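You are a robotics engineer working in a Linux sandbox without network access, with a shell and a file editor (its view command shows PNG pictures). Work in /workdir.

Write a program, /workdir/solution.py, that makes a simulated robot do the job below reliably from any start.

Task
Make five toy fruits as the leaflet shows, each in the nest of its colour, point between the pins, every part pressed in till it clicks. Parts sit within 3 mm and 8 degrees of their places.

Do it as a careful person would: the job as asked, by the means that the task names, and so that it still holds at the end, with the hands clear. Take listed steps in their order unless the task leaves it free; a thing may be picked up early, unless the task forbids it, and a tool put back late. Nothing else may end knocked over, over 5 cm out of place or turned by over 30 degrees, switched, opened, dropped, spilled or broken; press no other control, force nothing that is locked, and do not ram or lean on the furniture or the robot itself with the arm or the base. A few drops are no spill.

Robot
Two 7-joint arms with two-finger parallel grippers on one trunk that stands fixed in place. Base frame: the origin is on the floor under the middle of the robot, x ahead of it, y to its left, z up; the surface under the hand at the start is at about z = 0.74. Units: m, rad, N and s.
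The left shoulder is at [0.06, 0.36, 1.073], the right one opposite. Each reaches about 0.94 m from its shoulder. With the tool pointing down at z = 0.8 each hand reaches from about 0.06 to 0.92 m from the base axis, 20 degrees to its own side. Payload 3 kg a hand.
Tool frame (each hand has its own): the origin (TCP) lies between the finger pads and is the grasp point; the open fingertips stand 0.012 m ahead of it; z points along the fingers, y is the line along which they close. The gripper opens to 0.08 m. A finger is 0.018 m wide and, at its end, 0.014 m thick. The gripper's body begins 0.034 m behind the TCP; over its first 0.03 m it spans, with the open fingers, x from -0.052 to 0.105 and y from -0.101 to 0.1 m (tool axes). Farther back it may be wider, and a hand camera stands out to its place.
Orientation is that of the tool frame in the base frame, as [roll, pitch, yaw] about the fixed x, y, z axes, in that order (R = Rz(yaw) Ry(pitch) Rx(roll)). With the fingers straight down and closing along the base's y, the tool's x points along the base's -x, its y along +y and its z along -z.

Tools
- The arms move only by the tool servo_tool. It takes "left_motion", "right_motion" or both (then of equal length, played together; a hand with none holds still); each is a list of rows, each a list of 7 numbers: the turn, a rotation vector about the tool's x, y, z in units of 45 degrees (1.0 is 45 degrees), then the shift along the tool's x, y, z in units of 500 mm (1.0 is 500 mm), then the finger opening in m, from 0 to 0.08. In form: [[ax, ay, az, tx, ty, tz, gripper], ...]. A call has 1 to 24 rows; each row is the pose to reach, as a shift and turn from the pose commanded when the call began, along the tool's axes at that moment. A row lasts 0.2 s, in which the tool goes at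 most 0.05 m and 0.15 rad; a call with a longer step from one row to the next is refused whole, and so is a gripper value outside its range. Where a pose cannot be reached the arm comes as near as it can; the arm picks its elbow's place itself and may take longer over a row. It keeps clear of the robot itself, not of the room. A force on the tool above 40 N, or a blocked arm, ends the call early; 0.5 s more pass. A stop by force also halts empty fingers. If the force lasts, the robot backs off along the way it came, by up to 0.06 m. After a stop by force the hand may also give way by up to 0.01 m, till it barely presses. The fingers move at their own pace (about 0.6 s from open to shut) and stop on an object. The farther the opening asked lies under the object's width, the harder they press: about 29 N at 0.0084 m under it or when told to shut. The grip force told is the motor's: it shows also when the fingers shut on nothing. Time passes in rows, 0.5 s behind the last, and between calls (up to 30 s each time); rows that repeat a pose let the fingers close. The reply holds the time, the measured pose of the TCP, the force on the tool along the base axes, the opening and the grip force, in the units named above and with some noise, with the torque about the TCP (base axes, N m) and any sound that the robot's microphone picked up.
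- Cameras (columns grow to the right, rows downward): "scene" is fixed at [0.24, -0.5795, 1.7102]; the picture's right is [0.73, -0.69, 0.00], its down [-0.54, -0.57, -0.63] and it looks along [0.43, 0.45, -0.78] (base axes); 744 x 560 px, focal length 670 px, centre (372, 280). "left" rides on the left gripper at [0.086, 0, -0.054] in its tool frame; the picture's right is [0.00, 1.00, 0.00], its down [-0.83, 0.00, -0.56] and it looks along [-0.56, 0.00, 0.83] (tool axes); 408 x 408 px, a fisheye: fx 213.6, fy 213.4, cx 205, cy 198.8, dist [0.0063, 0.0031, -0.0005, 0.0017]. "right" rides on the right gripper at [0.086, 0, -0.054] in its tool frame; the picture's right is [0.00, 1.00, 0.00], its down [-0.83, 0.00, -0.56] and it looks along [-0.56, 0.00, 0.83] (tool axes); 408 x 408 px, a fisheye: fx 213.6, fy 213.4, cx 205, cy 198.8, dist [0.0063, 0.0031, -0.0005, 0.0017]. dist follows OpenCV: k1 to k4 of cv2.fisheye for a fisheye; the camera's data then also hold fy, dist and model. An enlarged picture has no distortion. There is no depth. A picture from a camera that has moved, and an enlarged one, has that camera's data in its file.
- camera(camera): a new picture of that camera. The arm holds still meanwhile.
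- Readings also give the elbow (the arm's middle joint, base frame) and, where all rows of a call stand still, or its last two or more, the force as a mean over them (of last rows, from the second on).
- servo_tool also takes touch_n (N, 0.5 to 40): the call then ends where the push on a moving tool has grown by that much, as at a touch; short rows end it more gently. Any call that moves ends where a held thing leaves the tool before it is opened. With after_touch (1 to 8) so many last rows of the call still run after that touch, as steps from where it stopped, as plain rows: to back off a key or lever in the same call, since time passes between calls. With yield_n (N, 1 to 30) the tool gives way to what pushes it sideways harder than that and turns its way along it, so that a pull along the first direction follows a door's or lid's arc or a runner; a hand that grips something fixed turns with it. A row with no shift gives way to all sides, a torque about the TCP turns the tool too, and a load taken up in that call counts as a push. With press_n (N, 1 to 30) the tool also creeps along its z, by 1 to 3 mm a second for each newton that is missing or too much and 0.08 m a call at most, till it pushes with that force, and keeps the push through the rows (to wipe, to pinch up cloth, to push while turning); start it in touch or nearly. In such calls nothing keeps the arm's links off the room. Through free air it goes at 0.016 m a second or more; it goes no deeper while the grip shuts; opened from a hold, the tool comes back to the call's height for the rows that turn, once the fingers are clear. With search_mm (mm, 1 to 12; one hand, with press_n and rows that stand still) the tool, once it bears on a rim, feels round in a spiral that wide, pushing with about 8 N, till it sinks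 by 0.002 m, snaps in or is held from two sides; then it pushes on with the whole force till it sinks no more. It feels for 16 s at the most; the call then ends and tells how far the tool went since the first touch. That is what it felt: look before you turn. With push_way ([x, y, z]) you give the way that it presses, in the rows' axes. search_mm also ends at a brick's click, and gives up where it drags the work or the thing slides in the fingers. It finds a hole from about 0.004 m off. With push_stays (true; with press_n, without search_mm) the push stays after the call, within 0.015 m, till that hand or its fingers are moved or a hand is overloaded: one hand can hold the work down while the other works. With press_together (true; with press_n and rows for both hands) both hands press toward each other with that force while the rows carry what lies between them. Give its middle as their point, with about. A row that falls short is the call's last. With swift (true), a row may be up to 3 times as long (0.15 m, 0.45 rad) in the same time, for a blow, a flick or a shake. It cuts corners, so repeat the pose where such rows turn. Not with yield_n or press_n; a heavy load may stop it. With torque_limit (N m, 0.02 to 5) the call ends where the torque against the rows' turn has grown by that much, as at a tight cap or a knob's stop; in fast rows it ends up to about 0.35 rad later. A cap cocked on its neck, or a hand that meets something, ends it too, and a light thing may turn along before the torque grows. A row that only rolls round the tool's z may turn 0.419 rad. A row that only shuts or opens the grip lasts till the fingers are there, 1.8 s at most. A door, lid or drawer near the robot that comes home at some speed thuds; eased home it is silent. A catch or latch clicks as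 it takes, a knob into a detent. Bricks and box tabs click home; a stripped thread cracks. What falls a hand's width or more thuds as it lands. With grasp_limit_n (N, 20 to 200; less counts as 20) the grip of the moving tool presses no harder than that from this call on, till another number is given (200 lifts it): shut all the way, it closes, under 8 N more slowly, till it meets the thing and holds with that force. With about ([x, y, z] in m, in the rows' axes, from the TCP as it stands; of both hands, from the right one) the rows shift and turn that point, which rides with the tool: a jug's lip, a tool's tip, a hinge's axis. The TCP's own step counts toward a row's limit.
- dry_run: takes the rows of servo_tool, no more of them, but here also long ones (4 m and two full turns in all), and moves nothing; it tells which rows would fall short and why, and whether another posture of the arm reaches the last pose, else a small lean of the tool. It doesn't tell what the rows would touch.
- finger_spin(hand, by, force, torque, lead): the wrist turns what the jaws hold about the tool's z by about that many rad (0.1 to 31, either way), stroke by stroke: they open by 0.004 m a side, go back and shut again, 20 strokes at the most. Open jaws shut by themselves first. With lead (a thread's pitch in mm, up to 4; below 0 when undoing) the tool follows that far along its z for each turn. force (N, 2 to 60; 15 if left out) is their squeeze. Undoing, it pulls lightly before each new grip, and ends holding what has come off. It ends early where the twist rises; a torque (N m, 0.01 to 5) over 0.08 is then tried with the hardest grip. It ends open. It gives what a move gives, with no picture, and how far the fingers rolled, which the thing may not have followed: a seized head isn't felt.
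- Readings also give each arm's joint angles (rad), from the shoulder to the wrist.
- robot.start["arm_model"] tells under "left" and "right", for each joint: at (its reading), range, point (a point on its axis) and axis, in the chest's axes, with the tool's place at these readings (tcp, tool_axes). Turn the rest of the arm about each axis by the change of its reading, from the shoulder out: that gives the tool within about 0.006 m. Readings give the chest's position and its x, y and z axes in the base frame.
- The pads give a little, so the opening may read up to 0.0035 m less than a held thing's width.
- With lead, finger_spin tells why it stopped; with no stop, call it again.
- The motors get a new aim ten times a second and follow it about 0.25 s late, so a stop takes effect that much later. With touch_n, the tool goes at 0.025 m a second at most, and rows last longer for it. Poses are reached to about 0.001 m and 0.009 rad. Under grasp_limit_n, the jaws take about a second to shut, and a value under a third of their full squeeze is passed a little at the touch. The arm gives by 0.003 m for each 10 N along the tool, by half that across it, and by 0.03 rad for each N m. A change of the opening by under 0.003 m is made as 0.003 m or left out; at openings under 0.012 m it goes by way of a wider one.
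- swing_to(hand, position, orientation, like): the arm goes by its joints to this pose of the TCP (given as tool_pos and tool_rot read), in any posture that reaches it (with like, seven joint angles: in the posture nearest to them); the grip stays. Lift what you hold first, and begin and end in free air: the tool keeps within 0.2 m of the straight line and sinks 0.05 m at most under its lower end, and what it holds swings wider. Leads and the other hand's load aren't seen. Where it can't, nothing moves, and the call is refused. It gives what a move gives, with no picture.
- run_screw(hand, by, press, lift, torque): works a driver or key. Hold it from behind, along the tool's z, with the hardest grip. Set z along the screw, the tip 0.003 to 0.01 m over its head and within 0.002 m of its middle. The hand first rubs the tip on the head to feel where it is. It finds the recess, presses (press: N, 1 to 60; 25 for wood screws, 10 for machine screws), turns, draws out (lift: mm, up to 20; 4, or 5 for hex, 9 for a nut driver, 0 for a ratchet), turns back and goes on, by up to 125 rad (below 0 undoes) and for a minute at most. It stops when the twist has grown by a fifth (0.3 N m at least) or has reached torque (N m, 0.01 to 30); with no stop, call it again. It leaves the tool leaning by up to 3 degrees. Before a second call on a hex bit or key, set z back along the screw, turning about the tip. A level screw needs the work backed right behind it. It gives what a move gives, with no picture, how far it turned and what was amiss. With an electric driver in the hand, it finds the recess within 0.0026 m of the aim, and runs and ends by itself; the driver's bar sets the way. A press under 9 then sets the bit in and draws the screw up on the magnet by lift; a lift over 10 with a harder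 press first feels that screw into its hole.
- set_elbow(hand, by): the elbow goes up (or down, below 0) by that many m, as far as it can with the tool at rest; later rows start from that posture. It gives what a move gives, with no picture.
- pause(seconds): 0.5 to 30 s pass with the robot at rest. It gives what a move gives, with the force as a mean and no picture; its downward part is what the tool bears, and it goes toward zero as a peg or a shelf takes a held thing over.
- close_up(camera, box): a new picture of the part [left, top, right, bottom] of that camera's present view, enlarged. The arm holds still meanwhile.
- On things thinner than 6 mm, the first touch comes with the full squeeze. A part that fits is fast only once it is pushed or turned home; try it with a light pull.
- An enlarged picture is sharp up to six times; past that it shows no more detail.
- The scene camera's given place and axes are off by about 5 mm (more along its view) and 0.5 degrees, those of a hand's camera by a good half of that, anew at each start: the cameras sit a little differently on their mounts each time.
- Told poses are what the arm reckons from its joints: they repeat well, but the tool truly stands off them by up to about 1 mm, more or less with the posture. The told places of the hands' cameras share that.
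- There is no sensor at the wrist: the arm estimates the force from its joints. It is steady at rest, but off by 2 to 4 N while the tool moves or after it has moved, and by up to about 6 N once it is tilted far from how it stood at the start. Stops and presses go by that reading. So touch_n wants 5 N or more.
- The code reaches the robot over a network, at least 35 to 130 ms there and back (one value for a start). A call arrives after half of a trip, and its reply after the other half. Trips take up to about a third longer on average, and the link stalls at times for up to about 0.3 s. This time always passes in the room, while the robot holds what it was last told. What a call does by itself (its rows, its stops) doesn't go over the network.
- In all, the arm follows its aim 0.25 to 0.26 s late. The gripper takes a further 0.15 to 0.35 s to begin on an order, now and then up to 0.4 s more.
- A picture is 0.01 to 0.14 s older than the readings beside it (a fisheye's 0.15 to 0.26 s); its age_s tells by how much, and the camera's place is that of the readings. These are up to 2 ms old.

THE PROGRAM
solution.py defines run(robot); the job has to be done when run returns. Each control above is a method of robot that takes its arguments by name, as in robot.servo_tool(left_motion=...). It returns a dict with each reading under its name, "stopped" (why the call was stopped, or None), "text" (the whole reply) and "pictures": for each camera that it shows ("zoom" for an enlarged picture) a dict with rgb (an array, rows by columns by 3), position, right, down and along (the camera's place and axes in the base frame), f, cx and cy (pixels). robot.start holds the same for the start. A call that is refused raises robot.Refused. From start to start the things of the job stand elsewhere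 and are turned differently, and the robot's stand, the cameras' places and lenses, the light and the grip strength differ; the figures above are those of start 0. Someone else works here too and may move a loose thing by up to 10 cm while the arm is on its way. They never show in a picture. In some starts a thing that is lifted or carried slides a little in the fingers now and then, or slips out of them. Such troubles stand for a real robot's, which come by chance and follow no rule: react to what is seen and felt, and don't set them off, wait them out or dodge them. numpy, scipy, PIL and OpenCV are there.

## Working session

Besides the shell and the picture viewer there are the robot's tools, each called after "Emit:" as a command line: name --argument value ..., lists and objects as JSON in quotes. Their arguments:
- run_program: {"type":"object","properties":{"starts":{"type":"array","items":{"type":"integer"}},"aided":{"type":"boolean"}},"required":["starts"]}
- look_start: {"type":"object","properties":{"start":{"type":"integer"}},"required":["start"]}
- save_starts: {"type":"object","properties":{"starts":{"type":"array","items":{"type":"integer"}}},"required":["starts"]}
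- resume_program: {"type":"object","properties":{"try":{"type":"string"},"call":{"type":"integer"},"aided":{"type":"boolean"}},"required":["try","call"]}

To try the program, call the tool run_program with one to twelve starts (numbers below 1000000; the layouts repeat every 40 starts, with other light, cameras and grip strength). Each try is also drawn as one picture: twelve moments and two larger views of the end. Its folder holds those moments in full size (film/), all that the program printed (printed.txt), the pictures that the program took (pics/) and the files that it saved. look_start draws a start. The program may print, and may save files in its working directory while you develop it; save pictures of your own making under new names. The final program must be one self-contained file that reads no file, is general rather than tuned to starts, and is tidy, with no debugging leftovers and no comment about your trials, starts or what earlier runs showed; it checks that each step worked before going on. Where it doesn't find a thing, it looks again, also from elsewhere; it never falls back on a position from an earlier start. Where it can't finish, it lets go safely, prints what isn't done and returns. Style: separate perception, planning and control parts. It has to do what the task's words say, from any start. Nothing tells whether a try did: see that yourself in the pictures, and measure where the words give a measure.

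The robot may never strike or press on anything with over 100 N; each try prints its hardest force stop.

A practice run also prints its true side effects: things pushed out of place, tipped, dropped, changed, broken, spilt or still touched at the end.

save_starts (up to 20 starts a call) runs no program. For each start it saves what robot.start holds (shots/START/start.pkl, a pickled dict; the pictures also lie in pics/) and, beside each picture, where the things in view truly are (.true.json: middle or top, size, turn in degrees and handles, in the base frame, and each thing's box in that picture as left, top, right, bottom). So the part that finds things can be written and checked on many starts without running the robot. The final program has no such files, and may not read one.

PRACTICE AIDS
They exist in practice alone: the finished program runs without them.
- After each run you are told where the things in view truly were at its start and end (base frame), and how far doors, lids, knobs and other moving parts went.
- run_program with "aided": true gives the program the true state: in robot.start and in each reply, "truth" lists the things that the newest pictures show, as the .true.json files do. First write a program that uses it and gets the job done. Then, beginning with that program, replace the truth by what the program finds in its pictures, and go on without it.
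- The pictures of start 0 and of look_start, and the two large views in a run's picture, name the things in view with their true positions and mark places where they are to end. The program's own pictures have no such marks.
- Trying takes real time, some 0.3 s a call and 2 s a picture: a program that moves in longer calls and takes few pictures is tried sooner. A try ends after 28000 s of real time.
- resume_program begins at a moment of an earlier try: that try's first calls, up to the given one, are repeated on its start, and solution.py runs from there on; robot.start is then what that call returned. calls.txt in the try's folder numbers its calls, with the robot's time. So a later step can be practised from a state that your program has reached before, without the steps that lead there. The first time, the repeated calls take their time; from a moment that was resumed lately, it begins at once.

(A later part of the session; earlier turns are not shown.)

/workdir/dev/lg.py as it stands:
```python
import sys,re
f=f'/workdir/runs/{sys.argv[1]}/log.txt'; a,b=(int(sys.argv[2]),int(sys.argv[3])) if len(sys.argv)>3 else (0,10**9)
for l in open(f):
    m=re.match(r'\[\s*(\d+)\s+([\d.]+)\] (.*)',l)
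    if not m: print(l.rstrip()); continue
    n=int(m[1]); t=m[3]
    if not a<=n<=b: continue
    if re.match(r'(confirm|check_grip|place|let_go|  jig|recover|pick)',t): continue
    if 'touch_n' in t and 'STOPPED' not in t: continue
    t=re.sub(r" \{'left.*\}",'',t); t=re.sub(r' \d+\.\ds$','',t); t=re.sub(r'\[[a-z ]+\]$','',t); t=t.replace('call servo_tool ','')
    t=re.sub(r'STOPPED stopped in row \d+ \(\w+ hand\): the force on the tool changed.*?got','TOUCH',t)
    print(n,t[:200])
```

```bash
cd /workdir && ls && wc -l src/*.py && cat build.sh && python3 dev/lg.py 024_start3 58 400
```

```text
build.sh
dev
pics
runs
shots
solution.py
src
src_v1
start0
   79 src/p0_head.py
   87 src/p1_models.py
  395 src/p2_vision.py
  438 src/p3_plan.py
  148 src/p4_control.py
  396 src/p5_job.py
 1543 total
#!/bin/bash
# usage: build.sh [dev [save]]
cd /workdir
cat src/p[0-5]*.py > solution.py
if [ "$1" = dev ]; then
  echo "SAVE_VIEWS = $([ "$2" = save ] && echo True || echo False)" >> solution.py
  echo "WRAP = 'calibrate_cameras locate_leaflet locate_jig survey glimpse inspect confirm check_grip pick let_go set_down place press_home recover assemble finish hand_over unstick'.split()" >> solution.py
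  [ -f dev/extra.py ] && cat dev/extra.py >> solution.py
  cat dev/hook.py >> solution.py
fi
python3 -c "import ast;ast.parse(open('/workdir/solution.py').read())" && wc -l solution.py
60   find1 back orange q0.91 (654.1,138.8,760.1) h19.9 l0.5 ERR [0.5 1.  8. ] yaw -0.1 
61   find1 back red q0.83 (655.4,75.7,759.0) h64.9 l0.9 ERR [ 0.9 -0.   7. ] yaw -0.1 
62   find1 back green q0.93 (711.1,101.7,759.8) h-64.0 l0.2 ERR [ 0.7 -0.5  7.8] yaw 1.0 
69   grip d[-0.2 -0.2  6.2] r[ -64.9 -167.8   -0.2] 0.0326
69 hand_over left left
76   find1 back orange q1.00 (531.1,-0.3,889.7) h0.3 l89.9 ERR [ 0.9  7.8 -0.6] yaw -88.7 
76   find1 back orange q1.00 (531.1,-0.3,889.7) h-13.4 l97.8 ERR [1.2 7.  0.1] yaw -102.4 
76   slide d[ 0.1  0.1 -0.2] r[-0.  0. -0.] 0.0325
85 set_down right
88    {'touch_n': 6} TOUCH [] [-1.0, 0.9, 0.7] [0.5312, -0.0341, 0.7524] 0.0326
92   find1 back orange q0.83 (531.1,-34.3,739.2) h-0.4 l179.7 ERR [  0.7  -0.3 -13.8] yaw -179.4 
92 TEST assemble back
92 assemble back orange
92 PLAN orange back shell at (531.1,-34.3,739.2) h-0.4 l179.7: right DEEP_HOLD az-42 p-180  -> other hand cost 146
97   find1 back orange q0.89 (531.3,-33.6,740.1) h-0.6 l178.3 ERR [  0.9   0.4 -12.9] yaw -179.6 
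104   grip d[-0.1  0.1 13.2] r[ 0.1 -0.1 42. ] 0.0325
104 hand_over right right
113   find1 back orange q0.95 (530.8,-0.3,890.2) h-179.7 l89.9 ERR [-0.5  8.7  1. ] yaw -87.7 
113   find1 back orange q0.99 (530.9,-0.2,890.3) h-179.1 l89.2 ERR [-0.4  8.7  1. ] yaw -87.1 
113   slide d[-0.3  0.1 -0.3] r[-0.  0.  0.] 0.0324
122 set_down left
127    {'touch_n': 6} TOUCH [] [-0.4, -0.1, 0.9] [0.5312, -0.034, 0.7628] 0.0326
131   find1 back orange q0.77 (530.1,-34.9,755.6) h-0.7 l1.3 ERR [0.7 0.1 7.6] yaw -0.7 
131 PLAN orange back shell at (530.1,-34.9,755.6) h-0.7 l1.3: left DEEP_HOLD az0 p0  -> seat cost 2
134   find1 back orange q0.98 (530.1,-34.5,756.4) h-0.4 l0.2 ERR [0.7 0.5 8.4] yaw -0.4 
141   grip d[0.1 0.2 6.8] r[   0.2 -179.8   -0.4] 0.033
144   find1 back orange q0.98 (630.9,-60.7,813.4) h-0.2 l0.2 ERR [0.5 0.3 7.4] yaw -1.2 
144   find1 back orange q0.88 (630.3,-60.7,814.0) h5.2 l3.0 ERR [-0.1  0.6  7.8] yaw 4.2 
144   slide d[ 0.6 -0.  -0.3] r[0. 0. 0.] 0.033
147    {'press_n': 14}  ['heard: snap'] [-3.5, 4.8, 14.2] [0.6746, -0.06, 0.777] 0.0329
150 TEST flip sprig
156   find1 sprig leaf q0.93 (778.6,-61.8,758.2) h2.6 l5.9 ERR [ 0.  -0.8  0.1] yaw -0.4 
157   find1 sprig leaf q0.97 (777.2,-122.5,757.9) h-8.4 l5.9 ERR [-0.4 -0.4 -0.2] yaw -0.4 
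164   grip d[-10.7  -0.3   4.6] r[ -0.3 179.8  -0.1] 0.0386
164 hand_over right right
171   find1 sprig leaf q0.77 (529.0,-0.8,890.3) h-0.3 l89.9 ERR [-1.6 -0.8  0.3] yaw 78.7 
171   find1 sprig leaf q0.80 (529.8,-0.3,890.2) h-0.9 l89.9 ERR [-0.8 -0.3  0.2] yaw 78.1 
171   slide d[-1.1  0.2  0.8] r[ 0. -0. -0.] 0.0386
179 set_down left
182    {'touch_n': 6} TOUCH [] [-0.6, 0.6, -0.9] [0.5329, -0.0354, 0.7522] 0.019
186   find1 sprig leaf q0.84 (529.7,-35.0,743.6) h-30.1 l173.3 ERR [-0.8 -0.7  1.5] yaw 179.9 
186 TEST assemble sprig
186 assemble sprig orange
186 PLAN sprig at (529.7,-35.0,743.6) h-30.1 l173.3: left ROOT_HOLD az0 p-170 F -> other hand cost 131
189   find1 sprig leaf q0.82 (530.2,-33.9,742.1) h-30.6 l173.2 ERR [-0.3  0.4 -0. ] yaw 179.4 
194    {'touch_n': 7} TOUCH [] [-2.1, 0.6, -0.4] [0.5272, -0.0317, 0.7547] 0.043
196 PRINT orange fruit: the fingers missed the sprig
197    call pause {'seconds': 1.5}  [] [0.9, 0.9, -0.3] [0.4208, -0.4499, 0.9998] 0.0456
198 PLAN sprig at (530.2,-33.9,742.1) h-30.6 l173.2: left ROOT_HOLD az0 p-170  -> other hand cost 177
203   find1 sprig leaf q0.98 (528.8,-43.2,743.2) h-3.7 l173.5 ERR [ 1.2 -0.2  1.2] yaw -179.7 
203 PLAN sprig at (528.8,-43.2,743.2) h-3.7 l173.5: left ROOT_HOLD az0 p-170  -> other hand cost 162
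205   find1 sprig leaf q0.98 (528.5,-43.0,742.9) h-3.8 l173.6 ERR [0.9 0.1 0.9] yaw -179.8 
208    {'touch_n': 7} TOUCH [] [-0.2, 2.1, -1.9] [0.5253, -0.0434, 0.7543] 0.043
210   grip d[-0.2 -0.7 11.8] r[ -0.3 -10.   -0.1] 0.0367
210 hand_over left left
219   find1 sprig leaf q0.68 (529.3,-0.3,889.4) h179.8 l89.9 ERR [-1.1  0.7 -0.6] yaw 107.8 
219   find1 sprig leaf q0.98 (529.0,0.1,889.5) h-179.6 l91.4 ERR [-1.4  1.1 -0.5] yaw 108.4 
219   slide d[ 0.6  0.4 -0.4] r[-1.4 -0.6 -2.6] 0.0367
227 set_down right
232    {'touch_n': 6} TOUCH [] [0.9, 0.9, 1.0] [0.5313, -0.0341, 0.7525] 0.019
236   find1 sprig leaf q0.87 (528.2,-34.8,743.5) h-0.1 l4.5 ERR [ 0.6 -0.8  1.5] yaw -0.1 
236 PLAN sprig at (528.2,-34.8,743.5) h-0.1 l4.5: right ROOT_HOLD az0 p-15  -> seat cost 25
239   find1 sprig leaf q0.93 (528.2,-34.1,742.2) h-1.0 l5.0 ERR [ 0.6 -0.1  0.1] yaw -1.0 
246   grip d[ 0.5 -0.1 13.3] r[  -0.2 -164.9   -0.1] 0.0368
249   find1 sprig leaf q0.67 (660.4,-59.6,813.6) h-0.0 l0.1 ERR [-0.2  0.4 -0.4] yaw -0.0 
249   find1 sprig leaf q0.76 (661.4,-59.6,813.3) h0.2 l1.7 ERR [ 0.8  0.4 -0.7] yaw 0.2 
249   slide d[-0.4  0.3  0.4] r[ 0.2 -1.6  0.3] 0.0368
260   find1 sprig leaf q0.89 (655.4,-60.4,772.1) h1.8 l0.7 ERR [-0.2  0.6  0.1] yaw 0.8 
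260 press_home sprig 
266    {'press_n': 16}  ['heard: snap'] [-6.4, -0.9, 15.1] [0.6598, -0.0602, 0.7859] 0.0
268 TEST flip face
272   find1 face orange q0.95 (827.8,-407.6,760.3) h-7.6 l0.9 ERR [ 0.4 -0.1 -7.8] yaw -0.6 
273   find1 face red q0.81 (765.2,-419.2,759.1) h21.6 l2.0 ERR [ 0.6  0.1 -9. ] yaw -1.4 
274   find1 face yellow q0.90 (896.9,-423.5,759.9) h46.7 l0.1 ERR [ 0.4 -0.9 -8.1] yaw -1.3 
275   find1 face green q0.87 (853.4,-467.7,760.0) h27.4 l1.0 ERR [-0.4 -0.1 -8. ] yaw -0.6 
282   grip d[ 0.2 -0.6  6.5] r[  64.3 -168.     0.1] 0.0328
282 hand_over right right
289   find1 face orange q0.92 (530.7,0.6,889.7) h-0.4 l89.7 ERR [ 0.5  8.6 -0.6] yaw 88.6 
289   find1 face orange q0.97 (531.2,0.9,889.7) h-2.3 l88.3 ERR [ 1.   8.8 -0.6] yaw 86.7 
289   slide d[-0.   0.8 -0.4] r[-0. -0.  0.] 0.0328
298 set_down left
301    {'touch_n': 6} TOUCH [] [-2.7, 0.2, -1.0] [0.5304, -0.0336, 0.763] 0.0326
305   find1 face orange q0.85 (530.6,-33.5,754.5) h-0.1 l179.1 ERR [1.2 0.5 6.5] yaw 179.9 
305 TEST assemble face
305 assemble face orange
305 PLAN orange face shell at (530.6,-33.5,754.5) h-0.1 l179.1: left DEEP_HOLD az42 p-180  -> other hand cost 133
308    {} STOPPED stopped in row 13 (left hand): the arm was blocked (arm near the other arm); the commanded pose is now the measured one [] [0.0, 0.3, -0.2] [0.5308, -0.0322, 0.8302] 0.0596
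308 PRINT orange fruit: the left arm stopped in row 13 (left hand): the arm was blocked (arm near the other arm); the commanded pose is now the measured one
309    call pause {'seconds': 1.5}  [] [-0.3, 1.7, -0.6] [0.4197, -0.4497, 0.9996] 0.0397
309 PLAN orange face shell at (530.6,-33.5,754.5) h-0.1 l179.1: left DEEP_HOLD az-42 p-180  -> other hand cost 134
311   find1 face orange q0.89 (529.7,-34.1,756.0) h0.5 l179.0 ERR [ 0.3 -0.   8.1] yaw -179.5 
317   grip d[-0.3 -0.1  6.3] r[ 0.1 -0.  41.9] 0.0328
317 hand_over left left
325   find1 face orange q0.74 (529.6,-0.2,891.0) h-180.0 l90.2 ERR [-0.2  7.8  0.3] yaw 88.0 
325   find1 face orange q0.94 (529.7,-0.5,890.6) h-178.1 l90.7 ERR [-0.1  7.4 -0.1] yaw 89.9 
325   slide d[ 0.5 -0.4  0.3] r[ 0.6 -1.5 -0.1] 0.0328
335 set_down right
340    {'touch_n': 6} TOUCH [] [-0.8, 1.3, 1.2] [0.5297, -0.0338, 0.7526] 0.0325
344   find1 face orange q0.91 (528.4,-32.9,740.1) h-0.1 l1.1 ERR [ 1.   0.1 -7.9] yaw -0.1 
344 PLAN orange face shell at (528.4,-32.9,740.1) h-0.1 l1.1: right TIP_HOLD az0 p0  -> seat cost 2
348   find1 face orange q0.85 (528.8,-32.9,739.6) h0.6 l1.8 ERR [ 1.4  0.1 -8.4] yaw 0.6 
355   grip d[ 0.8  0.  13.7] r[   0.4 -179.5    0.5] 0.0328
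358   find1 face orange q0.89 (675.0,-59.7,814.4) h0.5 l0.4 ERR [ 1.6  0.3 -8.6] yaw 0.5 
358   find1 face orange q0.96 (674.7,-59.9,814.5) h-0.3 l1.9 ERR [ 1.3  0.1 -8.6] yaw -0.3 
358   slide d[0.4 0.2 0.2] r[-0.  0. -0.] 0.0328
363    {'press_n': 14}  ['heard: snap'] [-5.0, -3.0, 12.5] [0.6759, -0.0605, 0.7844] 0.0328
366 finish
366 PRINT Not done: yellow back, yellow sprig, yellow face, red back, red sprig, red face, purple back, purple sprig, purple face, green back, green sprig, green face
368 END cpu 45.270481916
```

```bash
cd /workdir && cat src/p0*.py src/p1*.py
```

```text
"""Assemble five toy fruits (back shell, leaf sprig, face shell) in the nests of a jig.

The file has three parts. Perception fits shape models to the pictures of the hand
cameras, planning chooses arms and grasps, and control carries the steps out and checks
them. Poses are 4 x 4 matrices in the base frame; lengths are in m, angles in degrees.
"""
import copy
import itertools
from dataclasses import dataclass

import cv2
import numpy as np
from scipy.ndimage import gaussian_filter1d
from scipy.optimize import linear_sum_assignment
from scipy.signal import lfilter
from scipy.spatial import cKDTree
from scipy.spatial.transform import Rotation

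MM = 0.001


# ---------------------------------------------------------------------------------------
# Geometry
# ---------------------------------------------------------------------------------------

def rigid(position=(0, 0, 0), rotation=np.eye(3)):
    pose = np.eye(4)
    pose[:3, :3], pose[:3, 3] = rotation, position
    return pose


def shift(x=0.0, y=0.0, z=0.0):
    return rigid((x, y, z))


def turn(axis, degrees):
    return rigid(rotation=Rotation.from_euler(axis, degrees, degrees=True).as_matrix())


def twist(six):
    """The pose for a shift in mm followed by a rotation vector in degrees."""
    return rigid(six[:3] * MM, cv2.Rodrigues(np.radians(six[3:]))[0])


def inverse(pose):
    return rigid(-pose[:3, 3] @ pose[:3, :3], pose[:3, :3].T)


def transform(pose, points):
    return points @ pose[:3, :3].T + pose[:3, 3]


def rotation_vector(pose):
    return Rotation.from_matrix(pose[:3, :3]).as_rotvec(degrees=True)


def distance(a, b):
    return np.linalg.norm(a[:3, 3] - b[:3, 3])


def angle(a, b):
    return np.linalg.norm(rotation_vector(inverse(a) @ b))


def heading(pose):
    return np.degrees(np.arctan2(pose[1, 0], pose[0, 0]))


def lean(pose):
    """How far the pose's z axis is off the upward vertical."""
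    return np.degrees(np.arccos(np.clip(pose[2, 2], -1, 1)))


def unit(vectors):
    return vectors / (np.linalg.norm(vectors, axis=-1, keepdims=True) + 1e-12)


def grid(*axes):
    return np.stack(np.meshgrid(*axes, indexing="ij"), -1).reshape(-1, len(axes))


# ---------------------------------------------------------------------------------------
# Shapes of the parts, the jig and the hand
#
# A part's frame has x toward the fruit's point and z up as the part lies in the finished
# fruit. A shell's origin is the middle of its round rim; a sprig's lies between its stems.
# ---------------------------------------------------------------------------------------

SHELL_RADIUS = 17.1 * MM
TABLE_Z = 0.74
LABEL_Z = TABLE_Z + 12 * MM
PART_Z = TABLE_Z + 20 * MM
WORK_X, WORK_Y = (0.3, 1.0), (-0.7, 0.5)
LEAFLET_SIZE, LEAFLET_LEAN = (0.42, 0.3), 28.5
NEST_PITCH = 62 * MM
NEST_FROM_LABEL = shift(44.5 * MM, 0, 18 * MM)
SEAT_ON_BACK = {"sprig": shift(-19.4 * MM, 0, 1 * MM), "face": shift(0, 0, 1.3 * MM)}

HAND_DOWN = turn("y", 180)
CAMERA_MOUNT = shift(0.086, 0, -0.054) @ turn("y", -34.2) @ turn("z", 90)
FINGERTIP = 12 * MM


def shell_points(hollow_up):
    """Surface points of a half shell: a sphere drawn out to a point, with two notches."""
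    def profile(azimuth):
        cone = np.arccos(17 / 23.8)
        flank = 17 / np.cos(np.clip(cone - np.abs(azimuth), 0, None))
        return np.minimum(flank, 23.2)

    along, around = grid(np.radians(np.arange(0, 180.1, 0.75)),
                         np.radians(np.arange(0, 180.1, 1.0))).T
    rim = np.c_[np.cos(along), np.sin(along)] * profile(along)[:, None]
    points = np.c_[rim[:, 0], rim[:, 1] * np.cos(around), rim[:, 1] * np.sin(around)]
    edge = points[points[:, 2] < 1e-6]
    rings = [edge * (1 - inset / 17) for inset in np.linspace(0, 2, 7)]
    if hollow_up:
        points[:, 2] = np.minimum(points[:, 2], 15.7)
        rings += [edge * (1 - inset / 17) - [0, 0, lip]
                  for inset, lip in grid([0.8, 1.4, 2.0], [0.4, 0.8])]
    else:
        groove = 0.64 * np.exp(-(points[:, 1] / 1.9) ** 2) * np.clip(points[:, 2] / 5, 0, 1)
        points *= (1 - groove / 17)[:, None]
    points = np.vstack([points] + rings)

    sin, cos = np.sin(np.radians(24)), np.cos(np.radians(24))
    across = np.abs(points[:, 1]) * cos + points[:, 0] * sin
    depth = np.maximum(points[:, 2], 0) + 1e-3
    widen = np.maximum(3.4 / np.hypot(across, depth) - 1, 0) * (points[:, 0] < 0)
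    points += widen[:, None] * np.c_[across * sin, across * cos * np.sign(points[:, 1]),
                                     depth * (points[:, 2] >= 0)]
    return points * [1, 1, -1 if hollow_up else 1] * SHELL_RADIUS / 17


def sprig_points():
    """Surface points of a sprig: a U-shaped stalk with a leaf at each end."""
    knots = np.array([[9.43, 0, 3.3], [9.09, 3.03, 3.22], [6.98, 5.59, 2.71], [1.79, 7.88, 2.01]])
    x, y, radius = (np.interp(np.linspace(0, 3, 60), range(4), k) for k in knots.T)
    tangent = unit(gaussian_filter1d(np.c_[x, y], 5, axis=0, order=1, mode="nearest"))
    tangent[0] = 0, 1
    ring = np.linspace(0, 2 * np.pi, 100, endpoint=False)[:, None]
    stalk = np.stack([x + radius * tangent[:, 1] * np.cos(ring),
                      y - radius * tangent[:, 0] * np.cos(ring), radius * np.sin(ring)], -1)

    t = np.linspace(0, 1, 90)
    width = np.interp(t, np.linspace(0, 1, 8), [1.89, 3.8, 5.07, 5.46, 4.9, 3.57, 1.9, 0.15])
    root, tip = np.r_[knots[3, :2], 0], np.array([-14.33, 19.82, -0.29])
    side = unit(np.cross(tip - root, [0, 0, 1]))
    leaf = root + t[:, None] * (tip - root) + (width * np.cos(ring))[..., None] * side
    leaf[..., 2] += 5.4 * t * (1 - t) + 1.46 * np.sqrt(width / 5) * np.sin(ring)
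    half = np.vstack([stalk.reshape(-1, 3), leaf.reshape(-1, 3)])
    return np.vstack([half, half * [1, -1, 1]]) * MM


def finger_clouds(opening):
    """Corner points of each finger in the tool's frame, with a margin."""
    tip = grid([-0.010, 0.010], [-0.002, 0.015], [-0.007, 0.013])
    root = grid([-0.013, 0.013], [0.015, 0.03], [-0.034])
    corners = np.vstack([tip, root]) + [0, opening / 2, 0]
    return [corners, corners * [1, -1, 1]]


def thin_out(points, spacing):
    """One point for each cell of a grid: the one that lies farthest out."""
    points = points[np.argsort(-np.linalg.norm(points, axis=1))]
    return points[np.unique(np.round(points / spacing), axis=0, return_index=True)[1]]
```

```bash
cd /workdir && cat src/p2*.py
```

```text
# ---------------------------------------------------------------------------------------
# Perception
# ---------------------------------------------------------------------------------------

# Hue, its half range and the least saturation of each colour, after white balance.
COLOURS = {"red": (1.5, 12, 0.44), "orange": (23.5, 8.5, 0.45), "yellow": (51.5, 10.5, 0.45),
           "green": (82, 17, 0.36), "leaf": (130, 25, 0.28), "purple": (271, 24, 0.3)}
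FRUIT_COLOURS = [colour for colour in COLOURS if colour != "leaf"]
FAIR_FIT, GOOD_FIT = 0.62, 0.78


def ramp(values, middle, width):
    return np.clip(0.5 + (values - middle) / width, 0, 1).astype(np.float32)


def sample(image, pixels):
    pixels = pixels.astype(np.float32)
    return cv2.remap(image, pixels[..., 0], pixels[..., 1], cv2.INTER_LINEAR)


def white_balance(rgb):
    """The tint of the palest things in a picture."""
    pixels = cv2.blur(rgb, (3, 3)).reshape(-1, 3).astype(np.float32)
    paleness = pixels.min(1)
    low, high = np.percentile(paleness, [88, 98])
    white = pixels[(paleness >= low) & (paleness <= high)].mean(0)
    return white / white.mean()


class View:
    """An enlarged picture with the pose of the camera that took it."""

    def __init__(self, picture, pose, white):
        self.pose = pose
        self.focal = picture["f"]
        self.centre = np.array([picture["cx"], picture["cy"]]) - 0.5
        self.image = cv2.GaussianBlur(picture["rgb"].astype(np.float32), (0, 0), 0.7) / white
        self.size = np.array(self.image.shape[1::-1])
        self.hsv = cv2.cvtColor(cv2.GaussianBlur(self.image, (0, 0), 0.8) + 2, cv2.COLOR_RGB2HSV)
        self.blind = np.zeros(self.image.shape[:2], np.uint8)

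    def without(self, clouds):
        """The same view, blind to what lies before or behind the hulls of some point clouds."""
        view = copy.copy(self)
        view.blind = self.blind.copy()
        for cloud in clouds:
            pixels = self.project(cloud[self.depth(cloud) > 0.02])
            if len(pixels):
                cv2.fillConvexPoly(view.blind, cv2.convexHull(np.rint(pixels).astype(np.int32)), 1)
        return view

    def project(self, points):
        local = transform(inverse(self.pose), points)
        return local[..., :2] / np.maximum(local[..., 2:], MM) * self.focal + self.centre

    def ray(self, pixel):
        """Direction through a pixel, of unit depth."""
        return self.pose[:3, :3] @ np.r_[(pixel - self.centre) / self.focal, 1]

    def depth(self, point):
        return (point - self.pose[:3, 3]) @ self.pose[:3, 2]

    def scale(self, point):
        """Pixels per m at a point."""
        return self.focal / max(self.depth(point), 0.01)

    def shows(self, pixels, margin=6):
        column, row = np.moveaxis(np.clip(pixels, 0, self.size - 1).astype(int), -1, 0)
        inside = np.all((pixels > margin) & (pixels < self.size - margin), axis=-1)
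        return inside & (self.blind[row, column] == 0)

    def likeness(self, colour):
        """How much each pixel is of a named colour, of any colour, or dark: 0 to 1."""
        hue, saturation, value = np.moveaxis(self.hsv, -1, 0)
        if colour == "dark":
            return ramp(-np.log(value + 10), -4.4, 1.3)
        if colour == "any":
            return ramp(saturation, 0.28, 0.25)
        middle, half_range, least = COLOURS[colour]
        off = np.abs((hue - middle + 180) % 360 - 180)
        return ramp(-off, -half_range, 6) * ramp(saturation, least, 0.3)


class Wire:
    """Straight edges, given in mm, with the thing to the left of each as it is seen."""

    def __init__(self, edges):
        start, end = np.moveaxis(np.array(edges, float) * MM, 1, 0)
        self.points = np.vstack([start + t * (end - start) for t in np.linspace(0.1, 0.9, 9)])
        self.tangents = np.tile(unit(end - start), (9, 1))

    def outline(self, view, pose):
        ahead, here = (view.project(transform(pose, self.points + step * self.tangents))
                       for step in (0.1 * MM, 0))
        return self.points, unit(ahead - here) @ [[0, 1], [-1, 0]]


class Solid:
    """A dense cloud of surface points whose silhouette is matched with pictures."""

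    def __init__(self, points):
        self.points = thin_out(points, 0.2 * MM)
        self.coarse = thin_out(points, 0.8 * MM)
        self.sparse = thin_out(points, 3.5 * MM)

    def outline(self, view, pose):
        """The points that lie on the silhouette, and its outward normals there."""
        pixels = view.project(transform(pose, self.points))
        cell = 0.35 * MM * view.scale(pose[:3, 3])
        corner = pixels.min(0) - 4 * cell
        cells = np.clip(np.rint((pixels - corner) / cell), 0, 600).astype(int)
        mask = fill(cells, cells.max(0) + 5)
        contour = max(cv2.findContours(mask, cv2.RETR_EXTERNAL, cv2.CHAIN_APPROX_NONE)[0], key=len)
        contour = contour[:, 0].astype(float)
        tangents = gaussian_filter1d(contour, 2.0, axis=0, order=1, mode="wrap")[::2]
        normals = unit(tangents) @ [[0, 1], [-1, 0]]
        inner = cv2.erode(mask, np.ones((5, 5), np.uint8))
        outer = np.flatnonzero(inner[cells[:, 1], cells[:, 0]] == 0)
        nearest = cKDTree(pixels[outer]).query(corner + (contour[::2] + 2.5 * normals) * cell)[1]
        return self.points[outer[nearest]], normals


def fill(cells, size):
    """A mask of the given size that covers the cells and the gaps between them."""
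    cells = cells[np.all((cells >= 0) & (cells < size), axis=1)]
    mask = np.zeros(size[::-1], np.uint8)
    mask[cells[:, 1], cells[:, 0]] = 1
    return cv2.morphologyEx(mask, cv2.MORPH_CLOSE, np.ones((3, 3), np.uint8))


SHAPES = {"back": Solid(shell_points(True)), "face": Solid(shell_points(False)),
          "sprig": Solid(sprig_points())}


def find_edges(view, likeness, pixels, normals, span):
    """Distance along each normal to the edge where the colour ends, and whether one is there."""
    steps = np.arange(-span - 16, span + 6.01, 0.5)
    lines = pixels[:, None] + normals[:, None] * steps[:, None]
    contrast = np.linalg.norm(gaussian_filter1d(sample(view.image, lines), 1.5, 1, 1), axis=2)
    colour = sample(likeness, lines)
    fading = np.maximum(-gaussian_filter1d(colour, 5, 1, 1), 0)
    # Sheen makes the colour fade a little before the true edge.
    faded = lfilter([0.07], [1, -0.93], fading) * (1 - gaussian_filter1d(colour, 3, 1))
    fading = np.maximum(fading, faded)
    peak = (contrast * fading)[:, 32:-12].argmax(1) + 32
    rows = np.arange(len(pixels))
    around = np.arange(-1, 2)
    for _ in range(4):
        climb = contrast[rows[:, None], peak[:, None] + around].argmax(1) - 1
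        peak = peak + climb
    before, top, after = contrast[rows[:, None], peak[:, None] + around].T
    fine = np.clip(0.5 * (before - after) / np.minimum(before - 2 * top + after, -1e-6), -0.5, 0.5)
    return steps[peak] + 0.5 * fine, fading[rows, peak] > 0.004


@dataclass
class Fit:
    pose: np.ndarray
    quality: float      # share of the model's outline that lies on an edge of the picture


def fit_outline(views, shape, colour, guess, spread, search=2.5, visible=None):
    """Refine a pose until the shape's outline lies on the edges of the colour.

    spread says how far the pose may stray from the guess (mm and degrees, along the guess's
    own axes), search how far off the edges may lie at first (mm). visible picks the model
    points that nothing hides.
    """
    likenesses = [view.likeness(colour) for view in views]
    change, stiffness = np.zeros(6), (0.3 / np.array(spread)) ** 2
    for reach in (search, search, search / 2, search / 2, 0.8, 0.5, 0.5):
        pose, matches, expected = guess @ twist(change), [], 0
        for view, likeness in zip(views, likenesses):
            points, normals = shape.outline(view, pose)
            pixels = view.project(transform(pose, points))
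            per_mm = view.scale(transform(pose, points.mean(0))) * MM
            offsets, found = find_edges(view, likeness, pixels, normals, max(2.5, reach * per_mm))
            seen = view.shows(pixels) & (True if visible is None else visible(points))
            found &= seen
            expected += seen.sum()
            edges = pixels + normals * offsets[:, None]
            matches.append((view, points[found], normals[found] / max(per_mm, 4), edges[found]))

        def misfit(six):
            moved = guess @ twist(six)
            return np.concatenate([((view.project(transform(moved, points)) - edges) * normals).sum(1)
                                   for view, points, normals, edges in matches])

        misfits = misfit(change)
        slopes = np.stack([misfit(change + step) - misfits for step in 0.01 * np.eye(6)], 1) / 0.01
        step = np.zeros(6)
        for width in np.geomspace(reach, max(0.12, reach / 5), 12):
            weighted = slopes.T / (1 + ((misfits + slopes @ step) / width) ** 2)
            step = -np.linalg.solve(weighted @ slopes + np.diag(stiffness),
                                    weighted @ misfits + stiffness * change)
        change = change + step
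    return Fit(guess @ twist(change), np.sum(np.abs(misfit(change)) < 0.25) / max(expected, 40))


def best_cover(likeness, cell, view, shape, guess, within):
    """Slide a shape across a coarse picture; return how well it covers the colour at best, and where."""
    origin = view.project(guess[:3, 3])
    pixels = view.project(transform(guess, shape.coarse))
    inside = fill(np.rint((pixels - origin) / cell).astype(int) + 35, np.array([71, 71]))
    band = cv2.dilate(inside, np.ones((7, 7), np.uint8)) - inside
    inside = cv2.erode(inside, cv2.getStructuringElement(cv2.MORPH_CROSS, (3, 3)))
    kernel = inside / max(inside.sum(), 1) - 0.6 * band / max(band.sum(), 1)
    reach = int(within / MM)
    window = cv2.getRectSubPix(likeness, (71 + 2 * reach,) * 2, tuple((origin + 0.5) / cell + 0.5))
    _, score, _, place = cv2.minMaxLoc(cv2.matchTemplate(window, kernel.astype(np.float32), cv2.TM_CCORR))
    return score, origin + (np.array(place) - reach) * cell


def rough_poses(views, shape, colour, guesses, within, count):
    """Move each guess to where it covers the colour best in all views; return the best few."""
    coarse = []
    for view in views:
        cell = MM * view.scale(guesses[0][:3, 3])
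        likeness = np.where(view.blind, np.float32(0.5), view.likeness(colour))
        likeness = cv2.resize(likeness, None, fx=1 / cell, fy=1 / cell, interpolation=cv2.INTER_AREA)
        coarse.append((np.pad(likeness, 1), cell, view))
    ranked = []
    for guess in guesses:
        scores, pixels = zip(*(best_cover(*picture, shape, guess, within) for picture in coarse))
        place = crossing(views, pixels, guess[:3, 3])
        ranked.append((np.mean(scores), rigid(place, guess[:3, :3])))
    chosen = []
    for score, pose in sorted(ranked, key=lambda entry: -entry[0]):
        if score > 0.3 and len(chosen) < count and all(angle(pose, c) > 18 for c in chosen):
            chosen.append(pose)
    return chosen


def crossing(views, pixels, near):
    """Where the rays through a pixel of each view meet; on a single ray, the point nearest to near."""
    matrix, vector = 0.01 * np.eye(3), 0.01 * near
    for view, pixel in zip(views, pixels):
        ray = unit(view.ray(pixel))
        across = np.eye(3) - np.outer(ray, ray)
        matrix, vector = matrix + across, vector + across @ view.pose[:3, 3]
    return np.linalg.solve(matrix, vector)


def find_part(views, kind, colour, guesses, within, spread=(8, 8, 8, 6, 6, 15), count=3):
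    """The best fit of a part near any of the guesses; its quality is 0 if nothing is there."""
    best = Fit(guesses[0], 0.0)
    for _ in range(2):
        for pose in rough_poses(views, SHAPES[kind], colour, guesses, within, count):
            fit = fit_outline(views, SHAPES[kind], colour, pose, np.array(spread))
            best = max(best, fit, key=lambda f: f.quality)
        if not 0.3 < best.quality < 0.85:
            break
        guesses = [rigid(best.pose[:3, 3], guess[:3, :3]) for guess in guesses]
    return best


def find_tumbled(views, kind, colour, spot):
    """The best fit of a part that may lie in any way near a spot."""
    heights = np.linspace(-1, 1, 50)
    guesses = [rigid(spot) @ turn("z", 137.5 * index) @ turn("y", np.degrees(np.arccos(height)))
               @ turn("z", yaw) for index, height in enumerate(heights) for yaw in range(0, 360, 24)]
    rough = rough_poses(views, SHAPES[kind], colour, guesses, 0.025, 10)
    if not rough:
        return Fit(rigid(spot), 0.0)
    guesses = [pose @ twist(np.r_[0, 0, 0, nudge]) for pose in rough for nudge in grid(*[[0, -10, 10]] * 3)]
    return find_part(views, kind, colour, guesses, 0.006, (8, 8, 8, 15, 15, 15), 6)


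def find_held(view, kind, colour, guess):
    """The fit of a part in the fingers, taken as not having turned unless that fits clearly worse."""
    steady = find_part([view], kind, colour, [guess], 0.004, (1, 0.5, 1, 0.1, 0.1, 0.1))
    turned = find_part([view], kind, colour, around(guess, [-12, 0, 12], [-12, 0, 12]), 0.006,
                       (1, 0.5, 1, 5, 8, 8))
    return turned if turned.quality > steady.quality + 0.07 else steady


def looks_hollow(view, pose):
    """Whether a shell turns its inside, with the rib and posts, toward the camera."""
    per_mm = MM * view.scale(pose[:3, 3])
    steps = np.arange(-10, 10.1, 0.5)
    pixels = view.project(pose[:3, 3]) + grid(steps, steps).reshape(len(steps), -1, 2) * per_mm
    shade = np.log(cv2.GaussianBlur(view.hsv[..., 2], (0, 0), 0.3 * per_mm) + 10)
    return np.mean(np.hypot(*np.gradient(sample(shade, pixels)))) > 0.034


def around(pose, pitches, yaws):
    """A pose and its neighbours, turned about its own y and z axes."""
    return [pose] + [pose @ turn("y", pitch) @ turn("z", yaw) for pitch in pitches for yaw in yaws]


def on_table(point):
    return (WORK_X[0] < point[0] < WORK_X[1] and WORK_Y[0] < point[1] < WORK_Y[1]
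            and TABLE_Z - 0.01 < point[2] < TABLE_Z + 0.06)


def coloured_spots(view, colour):
    """Places just above the table where a picture shows a good patch of a colour."""
    per_m = view.focal * -view.ray(view.size / 2)[2] / (view.pose[2, 3] - PART_Z)
    mask = ((view.likeness(colour) > 0.6) & (view.blind == 0)).astype(np.uint8)
    mask = cv2.morphologyEx(mask, cv2.MORPH_OPEN, np.ones((3, 3), np.uint8))
    merged = cv2.dilate(mask, np.ones((int(10 * MM * per_m),) * 2, np.uint8))
    count, labels = cv2.connectedComponents(merged)
    spots = []
    for label in range(1, count):
        pixels = np.argwhere((labels == label) & (mask > 0))[:, ::-1]
        ray = view.ray(pixels.mean(0))
        if len(pixels) > (8 * MM * per_m) ** 2 and ray[2] < -0.3:
            spots.append(view.pose[:3, 3] + ray * (PART_Z - view.pose[2, 3]) / ray[2])
    return spots


def identify(view, colour, spot):
    """Kind and fit of a part near a spot, taking it to lie level and the right way up."""
    kind = "sprig" if colour == "leaf" else "back" if looks_hollow(view, rigid(spot)) else "face"
    level = [rigid(spot) @ turn("z", yaw) for yaw in range(0, 360, 10)]
    return kind, find_part([view], kind, colour, level, 0.025)


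def calibrate_mount(views, opening):
    """The camera's true pose on the hand, from pictures of both pads given in the tool's frame."""
    edges = np.array([[(6.65, 2, 11.72), (6.65, 7.5, 11.72)], [(9.15, 9.3, 10), (9.15, 9.3, -4)],
                      [(8, 7.92, -5.75), (-8, 7.92, -5.75)], [(-8.44, 6.5, -5.33), (-8.44, 1.5, -5.33)]])
    edges[..., 1] += opening / 2 / MM
    edges = np.vstack([edges[:, ::-1], edges * [1, -1, 1]]) * MM
    pads = Wire(transform(inverse(CAMERA_MOUNT), edges) / MM)
    fit = Fit(CAMERA_MOUNT, 0.0)
    for search in (8, 2):
        fit = fit_outline(views, pads, "dark", fit.pose, np.array([9, 9, 9, 0.4, 0.4, 0.4]), search)
    return Fit(CAMERA_MOUNT @ inverse(fit.pose) @ CAMERA_MOUNT, fit.quality)


LABEL_OFFSETS = [(2 - index) * NEST_PITCH for index in range(5)]
LABEL_CORNERS = np.array([(-4.5, -20, 0), (-4.5, 20, 0), (4.5, 20, 0), (4.5, -20, 0)])
LABELS = Wire([(LABEL_CORNERS[[k, k - 1]] + [0, offset / MM, 0])
               for offset in LABEL_OFFSETS for k in range(4)])


def rough_jig(views):
    """Pose of the middle label: where five coloured bars stand in a row on a grey plate."""
    cell = 2 * MM
    xs, ys = np.arange(*WORK_X, cell), np.arange(*WORK_Y, cell)
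    plane = grid(xs, ys, [LABEL_Z]).reshape(len(xs), len(ys), 3)
    total, weight = np.zeros((2, len(xs), len(ys)), np.float32)
    for view in views:
        pixels = view.project(plane)
        total += sample(view.likeness("any"), pixels) * view.shows(pixels)
        weight += view.shows(pixels)
    coloured = total / np.maximum(weight, 1)
    offsets = grid(np.arange(-40, 41), np.arange(-80, 81), [0]).reshape(81, 161, 3) * cell
    best = (-1, None)
    for yaw in range(-21, 22, 3):
        x, y, _ = np.moveaxis(transform(turn("z", -yaw), offsets), -1, 0)
        from_label = np.abs(y[..., None] - LABEL_OFFSETS).min(-1)
        bars = (np.abs(x) < 4 * MM) & (from_label < 19 * MM)
        plate = (np.abs(x - 10 * MM) < 14 * MM) & (from_label < 31 * MM) & ~bars
        score = cv2.filter2D(coloured, -1, (bars / bars.sum() - plate / plate.sum()).astype(np.float32))
        place = plane[np.unravel_index(score.argmax(), score.shape)]
        best = max(best, (score.max(), rigid(place) @ turn("z", yaw)), key=lambda entry: entry[0])
    return best[1]


def fit_jig(view, guess, search):
    return fit_outline([view], LABELS, "any", guess, np.array([5, 5, 2, 0.05, 0.05, search / 3]), search)


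def label_colours(view, jig):
    """The colour of each label, from left to right."""
    bar = grid(np.linspace(-2, 2, 3), np.linspace(-15, 15, 7), [0])[None] * MM
    return [max(FRUIT_COLOURS, key=lambda colour: sample(
        view.likeness(colour), view.project(transform(jig @ shift(y=offset), bar))).mean())
        for offset in LABEL_OFFSETS]


def find_leaflet(views):
    """Pose of the middle of the leaflet's foot: the leaning plane on which two pictures agree."""
    cell = 5 * MM
    heights, ys = np.arange(0.02, 0.2, cell), np.arange(-0.65, 0.5, cell)
    sheet = grid(heights, ys, [0]).reshape(len(heights), len(ys), 3)[..., ::-1]
    shades = [np.log(cv2.GaussianBlur(view.image.mean(-1), (0, 0), 1.5) + 10) for view in views]
    width = int(LEAFLET_SIZE[0] / cell)
    best = (-1, None)
    for foot, yaw in grid(np.arange(0.6, 1.15, cell), np.arange(-24, 25, 2)):
        pose = shift(foot, 0, TABLE_Z) @ turn("z", yaw)
        points = transform(pose @ turn("y", LEAFLET_LEAN), sheet)
        slopes = []
        for view, shade in zip(views, shades):
            pixels = view.project(points)
            slope = np.gradient(sample(shade, pixels), axis=1) * view.shows(pixels)
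            slopes.append(slope / np.sqrt(cv2.blur(slope ** 2, (5, 5)) + 1e-4))
        agreement = np.convolve((slopes[0] * slopes[1]).mean(0), np.ones(width) / width, "same")
        best = max(best, (agreement.max(), pose @ shift(y=ys[agreement.argmax()])),
                   key=lambda entry: entry[0])
    return Fit(best[1], best[0])
```

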